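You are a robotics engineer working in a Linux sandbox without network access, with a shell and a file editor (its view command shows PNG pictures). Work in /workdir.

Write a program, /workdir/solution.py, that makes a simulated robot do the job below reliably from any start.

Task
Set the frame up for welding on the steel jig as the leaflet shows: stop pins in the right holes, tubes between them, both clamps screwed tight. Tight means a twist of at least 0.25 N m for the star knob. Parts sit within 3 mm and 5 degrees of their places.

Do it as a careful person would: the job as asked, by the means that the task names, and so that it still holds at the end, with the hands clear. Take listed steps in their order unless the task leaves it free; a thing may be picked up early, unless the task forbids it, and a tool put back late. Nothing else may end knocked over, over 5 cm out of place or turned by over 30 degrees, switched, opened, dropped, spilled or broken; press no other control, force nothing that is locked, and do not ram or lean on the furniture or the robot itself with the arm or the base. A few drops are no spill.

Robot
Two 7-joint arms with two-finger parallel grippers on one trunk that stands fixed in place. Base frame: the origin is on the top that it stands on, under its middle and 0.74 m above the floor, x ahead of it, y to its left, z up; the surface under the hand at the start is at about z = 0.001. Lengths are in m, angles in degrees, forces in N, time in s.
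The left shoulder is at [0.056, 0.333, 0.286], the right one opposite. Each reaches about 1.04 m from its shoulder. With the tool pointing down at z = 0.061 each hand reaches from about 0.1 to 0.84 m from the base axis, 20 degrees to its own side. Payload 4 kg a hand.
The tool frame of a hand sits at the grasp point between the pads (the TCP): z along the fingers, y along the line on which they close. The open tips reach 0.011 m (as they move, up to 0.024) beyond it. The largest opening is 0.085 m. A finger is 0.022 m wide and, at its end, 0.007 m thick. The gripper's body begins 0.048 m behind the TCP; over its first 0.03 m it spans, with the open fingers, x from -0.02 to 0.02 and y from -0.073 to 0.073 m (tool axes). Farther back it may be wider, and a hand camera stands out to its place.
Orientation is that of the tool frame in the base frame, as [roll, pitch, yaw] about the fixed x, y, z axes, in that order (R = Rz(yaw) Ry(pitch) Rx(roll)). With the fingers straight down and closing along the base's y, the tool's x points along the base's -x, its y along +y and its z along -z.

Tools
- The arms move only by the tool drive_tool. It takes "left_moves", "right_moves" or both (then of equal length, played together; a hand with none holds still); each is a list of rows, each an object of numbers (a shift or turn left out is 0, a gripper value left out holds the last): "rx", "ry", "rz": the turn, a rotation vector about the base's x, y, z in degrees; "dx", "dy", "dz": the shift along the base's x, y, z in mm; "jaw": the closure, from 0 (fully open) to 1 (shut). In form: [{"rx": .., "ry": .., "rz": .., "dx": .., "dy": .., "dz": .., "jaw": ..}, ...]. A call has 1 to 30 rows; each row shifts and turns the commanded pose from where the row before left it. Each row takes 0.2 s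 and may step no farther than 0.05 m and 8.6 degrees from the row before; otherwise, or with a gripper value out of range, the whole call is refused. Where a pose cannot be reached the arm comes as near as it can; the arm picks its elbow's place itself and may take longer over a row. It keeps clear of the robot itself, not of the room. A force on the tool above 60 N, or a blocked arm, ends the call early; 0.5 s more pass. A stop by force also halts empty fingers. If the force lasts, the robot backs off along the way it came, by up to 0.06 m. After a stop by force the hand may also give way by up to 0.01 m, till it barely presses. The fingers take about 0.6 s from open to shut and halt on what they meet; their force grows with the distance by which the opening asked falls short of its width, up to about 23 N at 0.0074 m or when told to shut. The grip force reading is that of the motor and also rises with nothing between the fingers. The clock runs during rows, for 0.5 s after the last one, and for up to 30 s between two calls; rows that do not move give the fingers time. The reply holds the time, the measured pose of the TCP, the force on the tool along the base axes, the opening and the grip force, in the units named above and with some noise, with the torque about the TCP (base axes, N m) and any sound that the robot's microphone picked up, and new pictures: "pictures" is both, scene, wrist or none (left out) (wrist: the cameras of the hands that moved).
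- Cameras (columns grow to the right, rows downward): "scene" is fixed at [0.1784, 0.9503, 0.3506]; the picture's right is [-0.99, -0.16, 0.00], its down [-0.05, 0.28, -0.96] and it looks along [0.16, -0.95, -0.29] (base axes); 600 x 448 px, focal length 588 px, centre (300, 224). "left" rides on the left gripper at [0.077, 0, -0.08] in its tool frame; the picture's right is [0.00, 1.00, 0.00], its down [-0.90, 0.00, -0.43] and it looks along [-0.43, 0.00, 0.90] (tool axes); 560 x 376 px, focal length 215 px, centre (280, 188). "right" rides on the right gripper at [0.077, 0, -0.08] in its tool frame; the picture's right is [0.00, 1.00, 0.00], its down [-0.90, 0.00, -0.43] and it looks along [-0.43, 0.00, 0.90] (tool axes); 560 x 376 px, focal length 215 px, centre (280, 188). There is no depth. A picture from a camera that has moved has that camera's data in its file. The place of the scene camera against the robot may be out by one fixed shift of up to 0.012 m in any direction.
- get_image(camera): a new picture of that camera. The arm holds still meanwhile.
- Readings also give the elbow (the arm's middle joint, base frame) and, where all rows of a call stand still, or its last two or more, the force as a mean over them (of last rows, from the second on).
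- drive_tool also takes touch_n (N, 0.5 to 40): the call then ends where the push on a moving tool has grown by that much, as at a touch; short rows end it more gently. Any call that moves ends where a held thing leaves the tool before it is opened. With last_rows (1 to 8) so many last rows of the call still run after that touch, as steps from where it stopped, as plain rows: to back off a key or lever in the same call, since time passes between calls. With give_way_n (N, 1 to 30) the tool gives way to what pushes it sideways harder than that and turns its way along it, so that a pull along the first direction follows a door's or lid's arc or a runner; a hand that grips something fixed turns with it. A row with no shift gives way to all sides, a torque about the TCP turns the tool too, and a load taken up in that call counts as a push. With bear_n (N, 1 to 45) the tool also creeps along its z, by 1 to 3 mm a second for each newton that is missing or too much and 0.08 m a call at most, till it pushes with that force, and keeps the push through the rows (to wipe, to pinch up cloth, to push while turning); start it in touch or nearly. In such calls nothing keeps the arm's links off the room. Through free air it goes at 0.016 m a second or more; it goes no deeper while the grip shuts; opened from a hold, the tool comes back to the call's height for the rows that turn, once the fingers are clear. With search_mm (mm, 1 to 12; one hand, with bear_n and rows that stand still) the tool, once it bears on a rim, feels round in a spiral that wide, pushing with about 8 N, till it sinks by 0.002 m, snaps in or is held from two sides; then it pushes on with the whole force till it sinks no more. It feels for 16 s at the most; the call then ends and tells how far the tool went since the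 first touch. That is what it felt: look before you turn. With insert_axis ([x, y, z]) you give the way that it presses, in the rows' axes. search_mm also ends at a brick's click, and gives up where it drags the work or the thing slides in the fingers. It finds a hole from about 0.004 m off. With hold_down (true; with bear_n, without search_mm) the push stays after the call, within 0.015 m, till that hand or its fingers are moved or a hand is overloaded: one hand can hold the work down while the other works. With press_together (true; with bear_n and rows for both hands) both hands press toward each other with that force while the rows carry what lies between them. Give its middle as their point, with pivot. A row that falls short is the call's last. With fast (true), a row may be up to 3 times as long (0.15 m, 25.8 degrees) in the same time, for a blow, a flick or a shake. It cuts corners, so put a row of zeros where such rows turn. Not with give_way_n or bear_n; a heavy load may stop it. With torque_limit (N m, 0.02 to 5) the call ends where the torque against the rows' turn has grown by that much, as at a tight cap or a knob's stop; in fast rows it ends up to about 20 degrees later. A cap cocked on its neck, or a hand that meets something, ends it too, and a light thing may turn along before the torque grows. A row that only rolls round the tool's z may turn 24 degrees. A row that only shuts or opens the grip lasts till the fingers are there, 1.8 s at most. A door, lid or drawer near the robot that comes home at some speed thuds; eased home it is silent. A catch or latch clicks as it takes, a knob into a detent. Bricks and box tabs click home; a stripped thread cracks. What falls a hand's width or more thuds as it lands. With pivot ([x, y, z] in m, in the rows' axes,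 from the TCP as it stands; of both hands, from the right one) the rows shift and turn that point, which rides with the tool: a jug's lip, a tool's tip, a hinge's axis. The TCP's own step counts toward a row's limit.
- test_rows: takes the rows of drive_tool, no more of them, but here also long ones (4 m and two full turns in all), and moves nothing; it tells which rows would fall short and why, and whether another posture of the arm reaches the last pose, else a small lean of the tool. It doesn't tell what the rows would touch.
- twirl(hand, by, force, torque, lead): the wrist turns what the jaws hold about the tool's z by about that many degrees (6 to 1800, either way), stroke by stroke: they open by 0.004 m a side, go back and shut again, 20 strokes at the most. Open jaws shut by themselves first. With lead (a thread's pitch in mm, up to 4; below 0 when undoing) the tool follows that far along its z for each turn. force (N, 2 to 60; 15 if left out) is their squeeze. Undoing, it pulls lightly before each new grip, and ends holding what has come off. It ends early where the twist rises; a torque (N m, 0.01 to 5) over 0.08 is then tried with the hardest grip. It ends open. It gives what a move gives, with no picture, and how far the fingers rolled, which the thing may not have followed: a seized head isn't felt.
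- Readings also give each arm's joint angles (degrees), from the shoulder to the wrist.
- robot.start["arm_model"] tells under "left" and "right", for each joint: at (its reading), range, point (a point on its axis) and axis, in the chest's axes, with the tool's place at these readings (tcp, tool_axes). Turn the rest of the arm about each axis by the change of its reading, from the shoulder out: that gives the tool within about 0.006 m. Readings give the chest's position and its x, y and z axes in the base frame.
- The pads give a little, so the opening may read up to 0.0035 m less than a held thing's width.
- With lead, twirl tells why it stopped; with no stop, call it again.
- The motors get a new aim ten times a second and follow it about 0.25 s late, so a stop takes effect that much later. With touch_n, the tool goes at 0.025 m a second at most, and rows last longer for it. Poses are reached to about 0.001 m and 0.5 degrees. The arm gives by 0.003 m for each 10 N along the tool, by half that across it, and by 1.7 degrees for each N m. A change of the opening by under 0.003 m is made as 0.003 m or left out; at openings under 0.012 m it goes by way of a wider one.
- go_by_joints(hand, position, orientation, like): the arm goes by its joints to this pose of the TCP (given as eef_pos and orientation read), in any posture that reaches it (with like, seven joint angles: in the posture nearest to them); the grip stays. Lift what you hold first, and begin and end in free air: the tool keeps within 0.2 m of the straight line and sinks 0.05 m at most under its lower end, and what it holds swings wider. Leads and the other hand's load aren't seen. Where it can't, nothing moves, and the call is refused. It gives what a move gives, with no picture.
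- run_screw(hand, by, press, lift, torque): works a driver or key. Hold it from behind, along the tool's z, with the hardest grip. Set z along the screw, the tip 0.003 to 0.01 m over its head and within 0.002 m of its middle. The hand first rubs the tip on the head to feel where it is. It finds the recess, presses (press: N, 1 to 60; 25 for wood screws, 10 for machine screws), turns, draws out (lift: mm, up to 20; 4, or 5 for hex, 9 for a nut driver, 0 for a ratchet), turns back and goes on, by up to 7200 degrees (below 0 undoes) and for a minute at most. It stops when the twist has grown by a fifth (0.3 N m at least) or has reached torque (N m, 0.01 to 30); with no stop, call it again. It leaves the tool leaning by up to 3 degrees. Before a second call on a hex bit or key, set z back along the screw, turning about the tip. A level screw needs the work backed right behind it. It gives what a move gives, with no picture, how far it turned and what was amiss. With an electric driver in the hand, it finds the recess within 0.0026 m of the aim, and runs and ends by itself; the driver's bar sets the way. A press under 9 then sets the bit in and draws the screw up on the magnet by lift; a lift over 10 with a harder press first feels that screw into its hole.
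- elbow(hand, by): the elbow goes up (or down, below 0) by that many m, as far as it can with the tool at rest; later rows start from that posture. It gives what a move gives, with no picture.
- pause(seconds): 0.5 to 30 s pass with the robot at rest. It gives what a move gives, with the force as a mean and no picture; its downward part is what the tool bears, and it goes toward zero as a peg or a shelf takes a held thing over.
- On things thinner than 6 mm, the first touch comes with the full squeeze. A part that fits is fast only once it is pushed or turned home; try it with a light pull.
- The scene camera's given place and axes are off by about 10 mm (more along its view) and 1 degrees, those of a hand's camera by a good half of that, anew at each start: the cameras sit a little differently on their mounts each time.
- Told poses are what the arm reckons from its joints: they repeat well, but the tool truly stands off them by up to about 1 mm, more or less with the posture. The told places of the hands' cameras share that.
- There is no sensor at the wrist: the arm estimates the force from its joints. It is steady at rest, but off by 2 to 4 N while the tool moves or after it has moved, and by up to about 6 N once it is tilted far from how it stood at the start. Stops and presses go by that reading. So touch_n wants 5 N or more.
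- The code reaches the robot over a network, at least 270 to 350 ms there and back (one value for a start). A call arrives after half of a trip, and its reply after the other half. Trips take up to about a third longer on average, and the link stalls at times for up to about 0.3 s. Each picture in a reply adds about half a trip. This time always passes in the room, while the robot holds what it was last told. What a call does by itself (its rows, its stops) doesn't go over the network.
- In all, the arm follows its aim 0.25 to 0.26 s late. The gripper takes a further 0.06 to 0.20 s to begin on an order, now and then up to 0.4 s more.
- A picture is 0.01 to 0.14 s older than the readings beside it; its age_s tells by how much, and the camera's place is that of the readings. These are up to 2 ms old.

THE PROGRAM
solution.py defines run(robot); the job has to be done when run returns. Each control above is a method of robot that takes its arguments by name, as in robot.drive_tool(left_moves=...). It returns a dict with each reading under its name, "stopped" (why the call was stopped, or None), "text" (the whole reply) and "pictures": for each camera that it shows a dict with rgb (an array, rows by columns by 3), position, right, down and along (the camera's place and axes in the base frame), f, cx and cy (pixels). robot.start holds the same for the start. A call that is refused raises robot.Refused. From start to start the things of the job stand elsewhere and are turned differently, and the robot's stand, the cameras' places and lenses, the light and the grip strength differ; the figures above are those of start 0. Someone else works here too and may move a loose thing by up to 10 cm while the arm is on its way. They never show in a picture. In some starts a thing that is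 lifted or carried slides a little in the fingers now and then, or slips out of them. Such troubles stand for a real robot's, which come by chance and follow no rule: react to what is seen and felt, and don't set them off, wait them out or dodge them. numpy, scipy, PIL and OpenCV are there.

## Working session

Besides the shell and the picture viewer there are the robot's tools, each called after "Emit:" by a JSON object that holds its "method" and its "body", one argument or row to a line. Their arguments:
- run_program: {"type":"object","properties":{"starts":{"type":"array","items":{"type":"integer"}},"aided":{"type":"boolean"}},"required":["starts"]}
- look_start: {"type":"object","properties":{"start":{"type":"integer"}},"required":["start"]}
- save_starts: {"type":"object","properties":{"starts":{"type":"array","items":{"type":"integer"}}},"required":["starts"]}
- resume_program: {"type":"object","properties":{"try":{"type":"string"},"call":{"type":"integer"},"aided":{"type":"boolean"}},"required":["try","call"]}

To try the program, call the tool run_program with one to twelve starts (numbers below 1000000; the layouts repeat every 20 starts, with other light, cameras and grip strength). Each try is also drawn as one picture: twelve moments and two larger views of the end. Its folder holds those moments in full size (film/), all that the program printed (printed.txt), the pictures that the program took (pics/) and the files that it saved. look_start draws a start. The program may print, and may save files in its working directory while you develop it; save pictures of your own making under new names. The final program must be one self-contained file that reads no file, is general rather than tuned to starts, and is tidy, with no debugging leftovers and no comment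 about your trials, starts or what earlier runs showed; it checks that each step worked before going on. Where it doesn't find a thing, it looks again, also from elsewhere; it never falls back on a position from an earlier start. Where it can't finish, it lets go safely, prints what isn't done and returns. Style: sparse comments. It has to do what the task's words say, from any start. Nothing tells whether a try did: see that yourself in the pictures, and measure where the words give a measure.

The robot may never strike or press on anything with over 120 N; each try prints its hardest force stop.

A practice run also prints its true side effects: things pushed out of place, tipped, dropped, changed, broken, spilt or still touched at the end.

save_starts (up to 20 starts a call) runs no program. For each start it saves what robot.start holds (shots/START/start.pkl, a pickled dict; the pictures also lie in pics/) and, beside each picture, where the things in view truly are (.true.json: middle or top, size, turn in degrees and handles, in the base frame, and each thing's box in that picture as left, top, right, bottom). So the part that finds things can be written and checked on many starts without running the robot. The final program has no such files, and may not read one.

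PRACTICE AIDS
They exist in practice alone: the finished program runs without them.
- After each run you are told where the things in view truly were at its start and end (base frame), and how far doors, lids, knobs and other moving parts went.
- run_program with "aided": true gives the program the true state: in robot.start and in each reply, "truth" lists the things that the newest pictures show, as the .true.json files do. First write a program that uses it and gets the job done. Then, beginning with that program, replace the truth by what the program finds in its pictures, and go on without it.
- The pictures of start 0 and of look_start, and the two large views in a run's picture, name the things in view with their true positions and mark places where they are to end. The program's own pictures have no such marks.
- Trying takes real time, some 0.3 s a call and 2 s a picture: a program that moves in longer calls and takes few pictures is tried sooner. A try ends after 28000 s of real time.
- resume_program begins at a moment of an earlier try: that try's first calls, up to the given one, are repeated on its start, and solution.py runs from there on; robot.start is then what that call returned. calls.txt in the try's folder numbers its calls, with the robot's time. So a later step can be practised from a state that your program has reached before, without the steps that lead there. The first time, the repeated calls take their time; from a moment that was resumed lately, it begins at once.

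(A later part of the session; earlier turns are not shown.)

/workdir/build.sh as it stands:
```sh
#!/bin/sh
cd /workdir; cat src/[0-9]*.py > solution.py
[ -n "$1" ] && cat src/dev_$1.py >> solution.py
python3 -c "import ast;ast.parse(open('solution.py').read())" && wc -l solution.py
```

Emit:
{"method": "run_program", "body": {
  "starts": [5154,6014,6120,6224,6325,6428,6539,6607]
}}

```text
start 5154: the program ran to its end; ended at 1313 s after 516 calls; force stops 0; side effects: none; picture: runs/025_start5154/film.png
truly, at the start (base frame, m): stop pin middle [0.288, 0.464, 0.035], turned -90.0 degrees; stop pin middle [0.35, 0.464, 0.035], turned -90.0 degrees; stop pin middle [0.412, 0.464, 0.035], turned -90.0 degrees; stop pin middle [0.474, 0.464, 0.035], turned -90.0 degrees; stop pin middle [0.288, 0.406, 0.035], turned -90.0 degrees; stop pin middle [0.35, 0.406, 0.035], turned -90.0 degrees; stop pin middle [0.412, 0.406, 0.035], turned -90.0 degrees; stop pin middle [0.474, 0.406, 0.035], turned -90.0 degrees; long tube middle [0.351, 0.343, 0.013], turned 177.0 degrees; short tube middle [0.444, -0.189, 0.013], turned 4.0 degrees; long tube middle [0.394, -0.118, 0.013], turned -2.0 degrees; short tube middle [0.423, -0.257, 0.013], turned -2.0 degrees; cross tube middle [0.442, -0.352, 0.013], turned -95.0 degrees; clamp bar middle [0.106, -0.185, 0.008], turned 19.0 degrees; clamp bar middle [0.273, -0.263, 0.008], turned -68.0 degrees; star knob middle [0.616, 0.442, 0.014], turned 169.0 degrees
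truly, at the end (base frame, m): stop pin middle [0.281, 0.205, 0.044], turned -145.0 degrees; stop pin middle [0.331, 0.256, 0.044], turned -135.0 degrees; stop pin middle [0.431, 0.256, 0.044], turned -125.0 degrees; stop pin middle [0.481, 0.206, 0.044], turned -133.0 degrees; stop pin middle [0.281, 0.005, 0.044], turned -158.0 degrees; stop pin middle [0.331, -0.045, 0.044], turned -156.0 degrees; stop pin middle [0.431, -0.045, 0.044], turned -144.0 degrees; stop pin middle [0.481, 0.005, 0.044], turned -134.0 degrees; long tube middle [0.306, 0.105, 0.048], turned -90.0 degrees; short tube middle [0.382, 0.229, 0.048], turned 180.0 degrees; long tube middle [0.456, 0.105, 0.047], turned 90.0 degrees; short tube middle [0.381, -0.018, 0.048], turned 0.0 degrees; cross tube middle [0.381, 0.105, 0.048], turned -90.0 degrees; clamp bar middle [0.381, 0.055, 0.067], turned 0.0 degrees; clamp bar middle [0.381, 0.155, 0.067], turned 0.0 degrees; star knob middle [0.381, 0.155, 0.088], turned 84.0 degrees
clock 1313.0 calls 516 ['313:the short tube is not where it was']

start 6014: the program ran to its end; ended at 1220 s after 489 calls; force stops 0; side effects: none; picture: runs/025_start6014/film.png
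truly, at the start (base frame, m): stop pin middle [0.288, 0.464, 0.035], turned -90.0 degrees; stop pin middle [0.35, 0.464, 0.035], turned -90.0 degrees; stop pin middle [0.412, 0.464, 0.035], turned -90.0 degrees; stop pin middle [0.474, 0.464, 0.035], turned -90.0 degrees; stop pin middle [0.288, 0.406, 0.035], turned -90.0 degrees; stop pin middle [0.35, 0.406, 0.035], turned -90.0 degrees; stop pin middle [0.412, 0.406, 0.035], turned -90.0 degrees; stop pin middle [0.474, 0.406, 0.035], turned -90.0 degrees; long tube middle [0.351, 0.343, 0.013], turned 177.0 degrees; short tube middle [0.444, -0.189, 0.013], turned 4.0 degrees; long tube middle [0.394, -0.118, 0.013], turned -2.0 degrees; short tube middle [0.423, -0.258, 0.013], turned -2.0 degrees; cross tube middle [0.442, -0.352, 0.013], turned -95.0 degrees; clamp bar middle [0.106, -0.185, 0.008], turned 19.0 degrees; clamp bar middle [0.273, -0.264, 0.008], turned -68.0 degrees; star knob middle [0.616, 0.442, 0.014], turned 169.0 degrees
truly, at the end (base frame, m): stop pin middle [0.28, 0.205, 0.044], turned -146.0 degrees; stop pin middle [0.331, 0.256, 0.044], turned -125.0 degrees; stop pin middle [0.431, 0.256, 0.044], turned -123.0 degrees; stop pin middle [0.481, 0.205, 0.044], turned -131.0 degrees; stop pin middle [0.281, 0.005, 0.044], turned -160.0 degrees; stop pin middle [0.331, -0.045, 0.044], turned -153.0 degrees; stop pin middle [0.432, -0.046, 0.044], turned -146.0 degrees; stop pin middle [0.481, 0.005, 0.044], turned -141.0 degrees; long tube middle [0.307, 0.105, 0.048], turned -90.0 degrees; short tube middle [0.382, 0.229, 0.048], turned -180.0 degrees; long tube middle [0.456, 0.104, 0.047], turned 90.0 degrees; short tube middle [0.381, -0.019, 0.048], turned 0.0 degrees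; cross tube middle [0.382, 0.104, 0.048], turned -90.0 degrees; clamp bar middle [0.382, 0.055, 0.067], turned 0.0 degrees; clamp bar middle [0.38, 0.155, 0.067], turned 0.0 degrees; star knob middle [0.381, 0.155, 0.088], turned 83.0 degrees
clock 1219.5 calls 489 None

start 6120: the program ran to its end; ended at 1379 s after 556 calls; force stops 0; side effects: none; picture: runs/025_start6120/film.png
truly, at the start (base frame, m): stop pin middle [0.288, 0.364, 0.035], turned -90.0 degrees; stop pin middle [0.35, 0.364, 0.035], turned -90.0 degrees; stop pin middle [0.412, 0.364, 0.035], turned -90.0 degrees; stop pin middle [0.474, 0.364, 0.035], turned -90.0 degrees; stop pin middle [0.288, 0.306, 0.035], turned -90.0 degrees; stop pin middle [0.35, 0.306, 0.035], turned -90.0 degrees; stop pin middle [0.412, 0.306, 0.035], turned -90.0 degrees; stop pin middle [0.474, 0.306, 0.035], turned -90.0 degrees; long tube middle [0.296, 0.225, 0.013], turned -172.0 degrees; short tube middle [0.409, -0.299, 0.013], turned 1.0 degrees; long tube middle [0.438, -0.215, 0.013], turned 13.0 degrees; short tube middle [0.427, -0.349, 0.013], turned 3.0 degrees; cross tube middle [0.442, -0.425, 0.013], turned -62.0 degrees; clamp bar middle [0.187, -0.166, 0.008], turned 108.0 degrees; clamp bar middle [0.21, -0.37, 0.008], turned -120.0 degrees; star knob middle [0.518, 0.448, 0.014], turned 143.0 degrees
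truly, at the end (base frame, m): stop pin middle [0.281, 0.105, 0.044], turned -141.0 degrees; stop pin middle [0.331, 0.156, 0.044], turned -133.0 degrees; stop pin middle [0.431, 0.156, 0.044], turned -127.0 degrees; stop pin middle [0.481, 0.105, 0.044], turned -120.0 degrees; stop pin middle [0.281, -0.095, 0.044], turned -101.0 degrees; stop pin middle [0.331, -0.145, 0.044], turned -140.0 degrees; stop pin middle [0.431, -0.145, 0.044], turned -141.0 degrees; stop pin middle [0.481, -0.095, 0.044], turned -128.0 degrees; long tube middle [0.306, 0.005, 0.048], turned -90.0 degrees; short tube middle [0.381, 0.129, 0.048], turned 180.0 degrees; long tube middle [0.456, 0.005, 0.048], turned 90.0 degrees; short tube middle [0.382, -0.118, 0.048], turned -180.0 degrees; cross tube middle [0.381, 0.005, 0.048], turned -90.0 degrees; clamp bar middle [0.381, 0.056, 0.067], turned -180.0 degrees; clamp bar middle [0.382, -0.044, 0.067], turned 0.0 degrees; star knob middle [0.381, -0.045, 0.088], turned 33.0 degrees
clock 1378.5 calls 556 ['69:the stop pin slipped out', '258:the long tube is not where it was', '340:the short tube slipped out']

start 6224: the program ran to its end; ended at 1335 s after 529 calls; force stops 0; side effects: none; picture: runs/025_start6224/film.png
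truly, at the start (base frame, m): stop pin middle [0.288, 0.364, 0.035], turned -90.0 degrees; stop pin middle [0.35, 0.364, 0.035], turned -90.0 degrees; stop pin middle [0.412, 0.364, 0.035], turned -90.0 degrees; stop pin middle [0.474, 0.364, 0.035], turned -90.0 degrees; stop pin middle [0.288, 0.306, 0.035], turned -90.0 degrees; stop pin middle [0.35, 0.306, 0.035], turned -90.0 degrees; stop pin middle [0.412, 0.306, 0.035], turned -90.0 degrees; stop pin middle [0.474, 0.306, 0.035], turned -90.0 degrees; long tube middle [0.373, 0.232, 0.013], turned -177.0 degrees; short tube middle [0.458, -0.294, 0.013], turned -3.0 degrees; long tube middle [0.412, -0.224, 0.013], turned 1.0 degrees; short tube middle [0.446, -0.35, 0.013], turned 1.0 degrees; cross tube middle [0.487, -0.419, 0.013], turned -67.0 degrees; clamp bar middle [0.228, -0.375, 0.008], turned -36.0 degrees; clamp bar middle [0.163, -0.108, 0.008], turned -73.0 degrees; star knob middle [0.09, 0.069, 0.014], turned 28.0 degrees
truly, at the end (base frame, m): stop pin middle [0.281, 0.104, 0.044], turned -146.0 degrees; stop pin middle [0.331, 0.155, 0.044], turned -132.0 degrees; stop pin middle [0.431, 0.155, 0.044], turned -114.0 degrees; stop pin middle [0.481, 0.105, 0.044], turned -123.0 degrees; stop pin middle [0.281, -0.095, 0.044], turned -108.0 degrees; stop pin middle [0.331, -0.145, 0.044], turned -140.0 degrees; stop pin middle [0.431, -0.145, 0.044], turned -146.0 degrees; stop pin middle [0.481, -0.095, 0.044], turned -129.0 degrees; long tube middle [0.306, 0.006, 0.048], turned -90.0 degrees; short tube middle [0.382, 0.129, 0.048], turned -180.0 degrees; long tube middle [0.456, 0.004, 0.047], turned 90.0 degrees; short tube middle [0.381, -0.119, 0.048], turned 0.0 degrees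; cross tube middle [0.381, 0.005, 0.048], turned 90.0 degrees; clamp bar middle [0.381, -0.045, 0.067], turned 0.0 degrees; clamp bar middle [0.382, 0.055, 0.067], turned 0.0 degrees; star knob middle [0.381, 0.055, 0.088], turned -47.0 degrees
clock 1334.9 calls 529 ['342:the cross tube slipped out']

start 6325: the program ran to its end; ended at 1335 s after 543 calls; force stops 0; side effects: none; picture: runs/025_start6325/film.png
truly, at the start (base frame, m): stop pin middle [0.288, 0.464, 0.035], turned -90.0 degrees; stop pin middle [0.35, 0.464, 0.035], turned -90.0 degrees; stop pin middle [0.412, 0.464, 0.035], turned -90.0 degrees; stop pin middle [0.474, 0.464, 0.035], turned -90.0 degrees; stop pin middle [0.288, 0.406, 0.035], turned -90.0 degrees; stop pin middle [0.35, 0.406, 0.035], turned -90.0 degrees; stop pin middle [0.412, 0.406, 0.035], turned -90.0 degrees; stop pin middle [0.474, 0.406, 0.035], turned -90.0 degrees; long tube middle [0.34, 0.324, 0.013], turned -178.0 degrees; short tube middle [0.355, -0.199, 0.013], turned -3.0 degrees; long tube middle [0.351, -0.133, 0.013], turned -3.0 degrees; short tube middle [0.415, -0.257, 0.013], turned -2.0 degrees; cross tube middle [0.451, -0.301, 0.013], turned -90.0 degrees; clamp bar middle [0.374, -0.359, 0.008], turned -4.0 degrees; clamp bar middle [0.132, -0.166, 0.008], turned 67.0 degrees; star knob middle [0.215, 0.234, 0.014], turned 23.0 degrees
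truly, at the end (base frame, m): stop pin middle [0.281, 0.205, 0.044], turned -159.0 degrees; stop pin middle [0.331, 0.255, 0.044], turned -124.0 degrees; stop pin middle [0.431, 0.255, 0.044], turned -129.0 degrees; stop pin middle [0.481, 0.205, 0.044], turned -128.0 degrees; stop pin middle [0.281, 0.005, 0.044], turned -159.0 degrees; stop pin middle [0.331, -0.045, 0.044], turned -159.0 degrees; stop pin middle [0.431, -0.045, 0.044], turned -146.0 degrees; stop pin middle [0.481, 0.005, 0.044], turned -140.0 degrees; long tube middle [0.455, 0.105, 0.047], turned 90.0 degrees; short tube middle [0.381, 0.228, 0.048], turned -180.0 degrees; long tube middle [0.307, 0.105, 0.048], turned -90.0 degrees; short tube middle [0.381, -0.019, 0.048], turned 0.0 degrees; cross tube middle [0.381, 0.105, 0.048], turned -90.0 degrees; clamp bar middle [0.381, 0.056, 0.067], turned 0.0 degrees; clamp bar middle [0.382, 0.156, 0.067], turned 0.0 degrees; star knob middle [0.381, 0.155, 0.088], turned -40.0 degrees
clock 1335.2 calls 543 ['259:the long tube is not where it was']

start 6428: the program ran to its end; ended at 1289 s after 494 calls; force stops 0; side effects: none; picture: runs/025_start6428/film.png
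truly, at the start (base frame, m): stop pin middle [0.288, 0.364, 0.035], turned -90.0 degrees; stop pin middle [0.35, 0.364, 0.035], turned -90.0 degrees; stop pin middle [0.412, 0.364, 0.035], turned -90.0 degrees; stop pin middle [0.474, 0.364, 0.035], turned -90.0 degrees; stop pin middle [0.288, 0.306, 0.035], turned -90.0 degrees; stop pin middle [0.35, 0.306, 0.035], turned -90.0 degrees; stop pin middle [0.412, 0.306, 0.035], turned -90.0 degrees; stop pin middle [0.474, 0.306, 0.035], turned -90.0 degrees; long tube middle [0.337, 0.231, 0.013], turned -179.0 degrees; short tube middle [0.46, -0.289, 0.013], turned -4.0 degrees; long tube middle [0.301, -0.208, 0.013], turned 168.0 degrees; short tube middle [0.448, -0.348, 0.013], turned 4.0 degrees; cross tube middle [0.445, -0.44, 0.013], turned -98.0 degrees; clamp bar middle [0.217, -0.458, 0.008], turned 1.0 degrees; star knob middle [0.549, 0.321, 0.014], turned 79.0 degrees; star knob middle [0.486, 0.457, 0.014], turned -21.0 degrees
truly, at the end (base frame, m): stop pin middle [0.281, 0.105, 0.044], turned -148.0 degrees; stop pin middle [0.331, 0.155, 0.044], turned -136.0 degrees; stop pin middle [0.431, 0.155, 0.044], turned -128.0 degrees; stop pin middle [0.481, 0.105, 0.044], turned -121.0 degrees; stop pin middle [0.281, -0.095, 0.044], turned -102.0 degrees; stop pin middle [0.331, -0.145, 0.044], turned -153.0 degrees; stop pin middle [0.431, -0.145, 0.044], turned -134.0 degrees; stop pin middle [0.481, -0.095, 0.044], turned -131.0 degrees; long tube middle [0.456, 0.005, 0.047], turned 90.0 degrees; short tube middle [0.381, 0.129, 0.048], turned 180.0 degrees; long tube middle [0.307, 0.005, 0.048], turned -90.0 degrees; short tube middle [0.381, -0.119, 0.048], turned 0.0 degrees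; cross tube middle [0.381, 0.005, 0.048], turned -90.0 degrees; clamp bar middle [0.382, -0.045, 0.067], turned 0.0 degrees; clamp bar middle [0.381, 0.055, 0.067], turned 0.0 degrees; star knob middle [0.381, 0.055, 0.088], turned 25.0 degrees
clock 1288.5 calls 494 None

start 6539: the program ran to its end; ended at 1302 s after 513 calls; force stops 0; side effects: none; picture: runs/025_start6539/film.png
truly, at the start (base frame, m): stop pin middle [0.288, 0.364, 0.035], turned -90.0 degrees; stop pin middle [0.35, 0.364, 0.035], turned -90.0 degrees; stop pin middle [0.412, 0.364, 0.035], turned -90.0 degrees; stop pin middle [0.474, 0.364, 0.035], turned -90.0 degrees; stop pin middle [0.288, 0.306, 0.035], turned -90.0 degrees; stop pin middle [0.35, 0.306, 0.035], turned -90.0 degrees; stop pin middle [0.412, 0.306, 0.035], turned -90.0 degrees; stop pin middle [0.474, 0.306, 0.035], turned -90.0 degrees; long tube middle [0.356, 0.238, 0.013], turned 176.0 degrees; short tube middle [0.41, -0.294, 0.013], turned 5.0 degrees; long tube middle [0.375, -0.223, 0.013], turned -8.0 degrees; short tube middle [0.423, -0.357, 0.013], turned 1.0 degrees; cross tube middle [0.439, -0.422, 0.013], turned -97.0 degrees; clamp bar middle [0.182, -0.144, 0.008], turned 99.0 degrees; clamp bar middle [0.208, -0.377, 0.008], turned -104.0 degrees; star knob middle [0.148, 0.193, 0.014], turned -31.0 degrees
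truly, at the end (base frame, m): stop pin middle [0.281, 0.105, 0.044], turned -148.0 degrees; stop pin middle [0.331, 0.155, 0.044], turned -123.0 degrees; stop pin middle [0.431, 0.155, 0.044], turned -119.0 degrees; stop pin middle [0.481, 0.105, 0.044], turned -124.0 degrees; stop pin middle [0.281, -0.095, 0.044], turned -105.0 degrees; stop pin middle [0.331, -0.145, 0.044], turned -149.0 degrees; stop pin middle [0.431, -0.145, 0.044], turned -139.0 degrees; stop pin middle [0.481, -0.095, 0.044], turned -138.0 degrees; long tube middle [0.306, 0.004, 0.048], turned -90.0 degrees; short tube middle [0.382, 0.129, 0.048], turned -180.0 degrees; long tube middle [0.456, 0.005, 0.048], turned 90.0 degrees; short tube middle [0.381, -0.119, 0.048], turned 0.0 degrees; cross tube middle [0.381, 0.004, 0.048], turned -90.0 degrees; clamp bar middle [0.382, 0.055, 0.067], turned -180.0 degrees; clamp bar middle [0.381, -0.045, 0.067], turned 0.0 degrees; star knob middle [0.381, 0.055, 0.088], turned -109.0 degrees
clock 1301.8 calls 513 ['309:the short tube is not where it was']

start 6607: the program ran to its end; ended at 1321 s after 524 calls; force stops 0; side effects: none; picture: runs/025_start6607/film.png
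truly, at the start (base frame, m): stop pin middle [0.288, 0.264, 0.035], turned -90.0 degrees; stop pin middle [0.35, 0.264, 0.035], turned -90.0 degrees; stop pin middle [0.412, 0.264, 0.035], turned -90.0 degrees; stop pin middle [0.474, 0.264, 0.035], turned -90.0 degrees; stop pin middle [0.288, 0.206, 0.035], turned -90.0 degrees; stop pin middle [0.35, 0.206, 0.035], turned -90.0 degrees; stop pin middle [0.412, 0.206, 0.035], turned -90.0 degrees; stop pin middle [0.474, 0.206, 0.035], turned -90.0 degrees; long tube middle [0.4, 0.146, 0.013], turned 177.0 degrees; short tube middle [0.427, -0.388, 0.013], turned -6.0 degrees; long tube middle [0.336, -0.316, 0.013], turned 1.0 degrees; short tube middle [0.44, -0.456, 0.013], turned 3.0 degrees; cross tube middle [0.566, -0.521, 0.013], turned -84.0 degrees; clamp bar middle [0.224, -0.057, 0.008], turned 93.0 degrees; clamp bar middle [0.092, -0.47, 0.008], turned 159.0 degrees; star knob middle [0.202, 0.258, 0.014], turned -9.0 degrees
truly, at the end (base frame, m): stop pin middle [0.281, 0.005, 0.044], turned -98.0 degrees; stop pin middle [0.331, 0.056, 0.044], turned -124.0 degrees; stop pin middle [0.431, 0.056, 0.044], turned -110.0 degrees; stop pin middle [0.481, 0.005, 0.044], turned -119.0 degrees; stop pin middle [0.281, -0.195, 0.044], turned -125.0 degrees; stop pin middle [0.331, -0.245, 0.044], turned -132.0 degrees; stop pin middle [0.431, -0.245, 0.044], turned -124.0 degrees; stop pin middle [0.482, -0.195, 0.044], turned -120.0 degrees; long tube middle [0.456, -0.095, 0.048], turned 90.0 degrees; short tube middle [0.381, 0.029, 0.048], turned -180.0 degrees; long tube middle [0.306, -0.096, 0.047], turned -90.0 degrees; short tube middle [0.381, -0.218, 0.048], turned 0.0 degrees;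 cross tube middle [0.382, -0.095, 0.048], turned -90.0 degrees; clamp bar middle [0.382, -0.045, 0.067], turned 180.0 degrees; clamp bar middle [0.381, -0.146, 0.067], turned 180.0 degrees; star knob middle [0.381, -0.045, 0.088], turned -106.0 degrees
clock 1321.3 calls 524 None
```

```bash
cd /workdir; for r in runs/025_*; do echo $r $(grep -c "view survey" $r/log.txt) surveys; grep -h "missing\|TIGHT" $r/log.txt | cut -c1-150; done; grep -B8 -h "TIGHT" runs/025_start6428/log.txt | cut -c1-330 | tail -10; ./build.sh && cp solution.py old/solution_v8.py && rm -rf old/src_v8 && cp -r src old/src_v8 && wc -l solution.py && awk 'length>120' solution.py | wc -l; grep -n "open(\|pickle\|truth\|print(" solution.py; grep -n "#" solution.py; python3 -m pyflakes solution.py 2>&1 | head; sed -n 1,30p solution.py; tail -25 solution.py
```

```text
runs/025_start5154 5 surveys
[74 171s] missing []
[472 1014s] TIGHT star knob at x = 0 mm, y = 50 mm on the jig True (-0.3 49.7 40.0 y24.3 t0.0)
[513 1302s] TIGHT star knob at x = 0 mm, y = -50 mm on the jig True (0.3 -49.8 40.0 y7.5 t0.0)
runs/025_start6014 5 surveys
[75 171s] missing []
[446 943s] TIGHT star knob at x = 0 mm, y = 50 mm on the jig True (-0.3 49.6 40.0 y23.1 t0.0)
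[486 1210s] TIGHT star knob at x = 0 mm, y = -50 mm on the jig True (0.1 -50.0 40.0 y29.5 t0.0)
runs/025_start6120 2 surveys
[57 121s] missing []
[512 1101s] TIGHT star knob at x = 0 mm, y = 50 mm on the jig True (-0.4 49.4 40.0 y14.3 t0.0)
[553 1369s] TIGHT star knob at x = 0 mm, y = -50 mm on the jig True (-0.0 -50.2 40.0 y33.0 t0.0)
runs/025_start6224 4 surveys
[62 139s] missing []
[487 1069s] TIGHT star knob at x = 0 mm, y = 50 mm on the jig True (0.4 50.2 40.0 y13.3 t0.0)
[525 1322s] TIGHT star knob at x = 0 mm, y = -50 mm on the jig True (-0.0 -50.4 40.0 y-26.2 t0.0)
runs/025_start6325 5 surveys
[74 175s] missing []
[502 1063s] TIGHT star knob at x = 0 mm, y = 50 mm on the jig True (0.1 50.1 40.0 y20.7 t0.0)
[540 1326s] TIGHT star knob at x = 0 mm, y = -50 mm on the jig True (0.4 -50.2 40.0 y11.3 t0.0)
runs/025_start6428 3 surveys
[63 149s] missing []
[450 1000s] TIGHT star knob at x = 0 mm, y = 50 mm on the jig True (0.2 50.3 40.0 y24.6 t0.0)
[491 1279s] TIGHT star knob at x = 0 mm, y = -50 mm on the jig True (0.3 -50.2 40.0 y-34.8 t0.0)
runs/025_start6539 4 surveys
[67 153s] missing []
[472 1050s] TIGHT star knob at x = 0 mm, y = 50 mm on the jig True (0.3 50.1 40.0 y10.4 t0.0)
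[510 1291s] TIGHT star knob at x = 0 mm, y = -50 mm on the jig True (-0.3 -49.9 40.0 y-30.1 t0.0)
runs/025_start6607 4 surveys
[66 151s] missing []
[482 1048s] TIGHT star knob at x = 0 mm, y = 50 mm on the jig True (-0.3 49.5 40.0 y14.6 t0.0)
[521 1312s] TIGHT star knob at x = 0 mm, y = -50 mm on the jig True (0.2 -49.8 40.0 y14.9 t0.0)
--
[485 1131s]   twirled (1080, 15, 0.4) [ -0.4 -49.9  79.3] 0.0605
[486 1191s]   # twirl ['fingers rolled: 720.0', 'strokes: 5']
[486 1191s]   twirled (1080, 15, 0.4) [ -0.  -49.6  76.9] 0.0605
[487 1263s]   # twirl ['fingers rolled: 553.0', 'strokes: 7', 'stopped: the twist at the wrist rose to the torque asked for']
[487 1263s]   twirled (1080, 15, 0.4) [  0.6 -50.1  75.6] 0.0605
[488 1276s]   # twirl ['fingers rolled: 1.0', 'strokes: 2', 'stopped: the twist at the wrist rose to the torque asked for']
[488 1276s]   twirled (45, 60, 0.5) [  0.4 -50.4  74.7] 0.0583
[491 1279s]   view tighten right [ 0.431 -0.102  0.256] [ 54  24  18 100  -9  58 -82]
[491 1279s] TIGHT star knob at x = 0 mm, y = -50 mm on the jig True (0.3 -50.2 40.0 y-34.8 t0.0)
1893 solution.py
1893 solution.py
0
1880:                print(f'The {arm.name} hand is not clear:', trouble)
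1888:        print('Stopped:', reason)
1893:                print('Not done:', slot)
1129:        # The wall of a red tray can pass for a bar.
1308:            # An edge behind a slender part can pass for its end, so a jump has to fit clearly better.
1315:                    # Glare makes a tube look wider, and so nearer, than it is.
1684:                # One end was caught and the part has tipped in the fingers: go toward the low end.
python3.13: No module named pyflakes
"""Sets the tube frame up on the welding jig: stop pins, tubes, clamp bars, star knobs."""
from collections import namedtuple
from functools import cached_property, lru_cache
from itertools import islice, product, takewhile

import cv2
import numpy as np
from scipy import ndimage
from scipy.optimize import least_squares
from scipy.spatial.transform import Rotation

UP = np.array([0.0, 0.0, 1.0])
CHANCE = np.random.default_rng(0)
PLATE_Z, STUD_Z, RACK_Z = 0.035, 0.087, 0.026
THREAD, LEAD = 0.0097, 0.0015
HOLES = np.array([(0.05 * i, 0.05 * j, 0.0) for i in range(-2, 3) for j in range(-3, 4)
                  if (i, abs(j)) != (0, 1)])
WRIST = np.array([(0, 0, -0.1, 0.042), (0, 0, -0.15, 0.047), (0, 0, -0.21, 0.048), (0, 0, -0.26, 0.05),
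                  (0, 0, -0.31, 0.06), (0.079, 0, -0.086, 0.026), (0.055, 0, -0.165, 0.04)])


def turn(axis, degrees):
    return Rotation.from_rotvec(np.radians(degrees) * np.asarray(axis, float)).as_matrix()


def pose(p=(0, 0, 0), yaw=0.0, R=None):
    T = np.eye(4)
    T[:3, :3] = turn(UP, yaw) if R is None else R
    T[:3, 3] = p
    return T

    def stand_clear(self):
        """Lets go of anything still held and takes both hands away from the work."""
        for arm in sorted(self.arms, key=lambda arm: arm.held is None):
            try:
                if arm.held and not arm.lost_hold:
                    arm.shift(-UP * arm.at[2, 3], step=0.005, touch_n=6)
                if arm.held:
                    self.release(arm)
                self.park(arm)
            except (Trouble, self.link.robot.Refused) as trouble:
                print(f'The {arm.name} hand is not clear:', trouble)


def run(robot):
    job = Job(robot)
    try:
        job.work()
    except (Stuck, Trouble, robot.Refused) as reason:
        print('Stopped:', reason)
    finally:
        job.stand_clear()
        for slot in job.slots:
            if not slot.done:
                print('Not done:', slot)
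```

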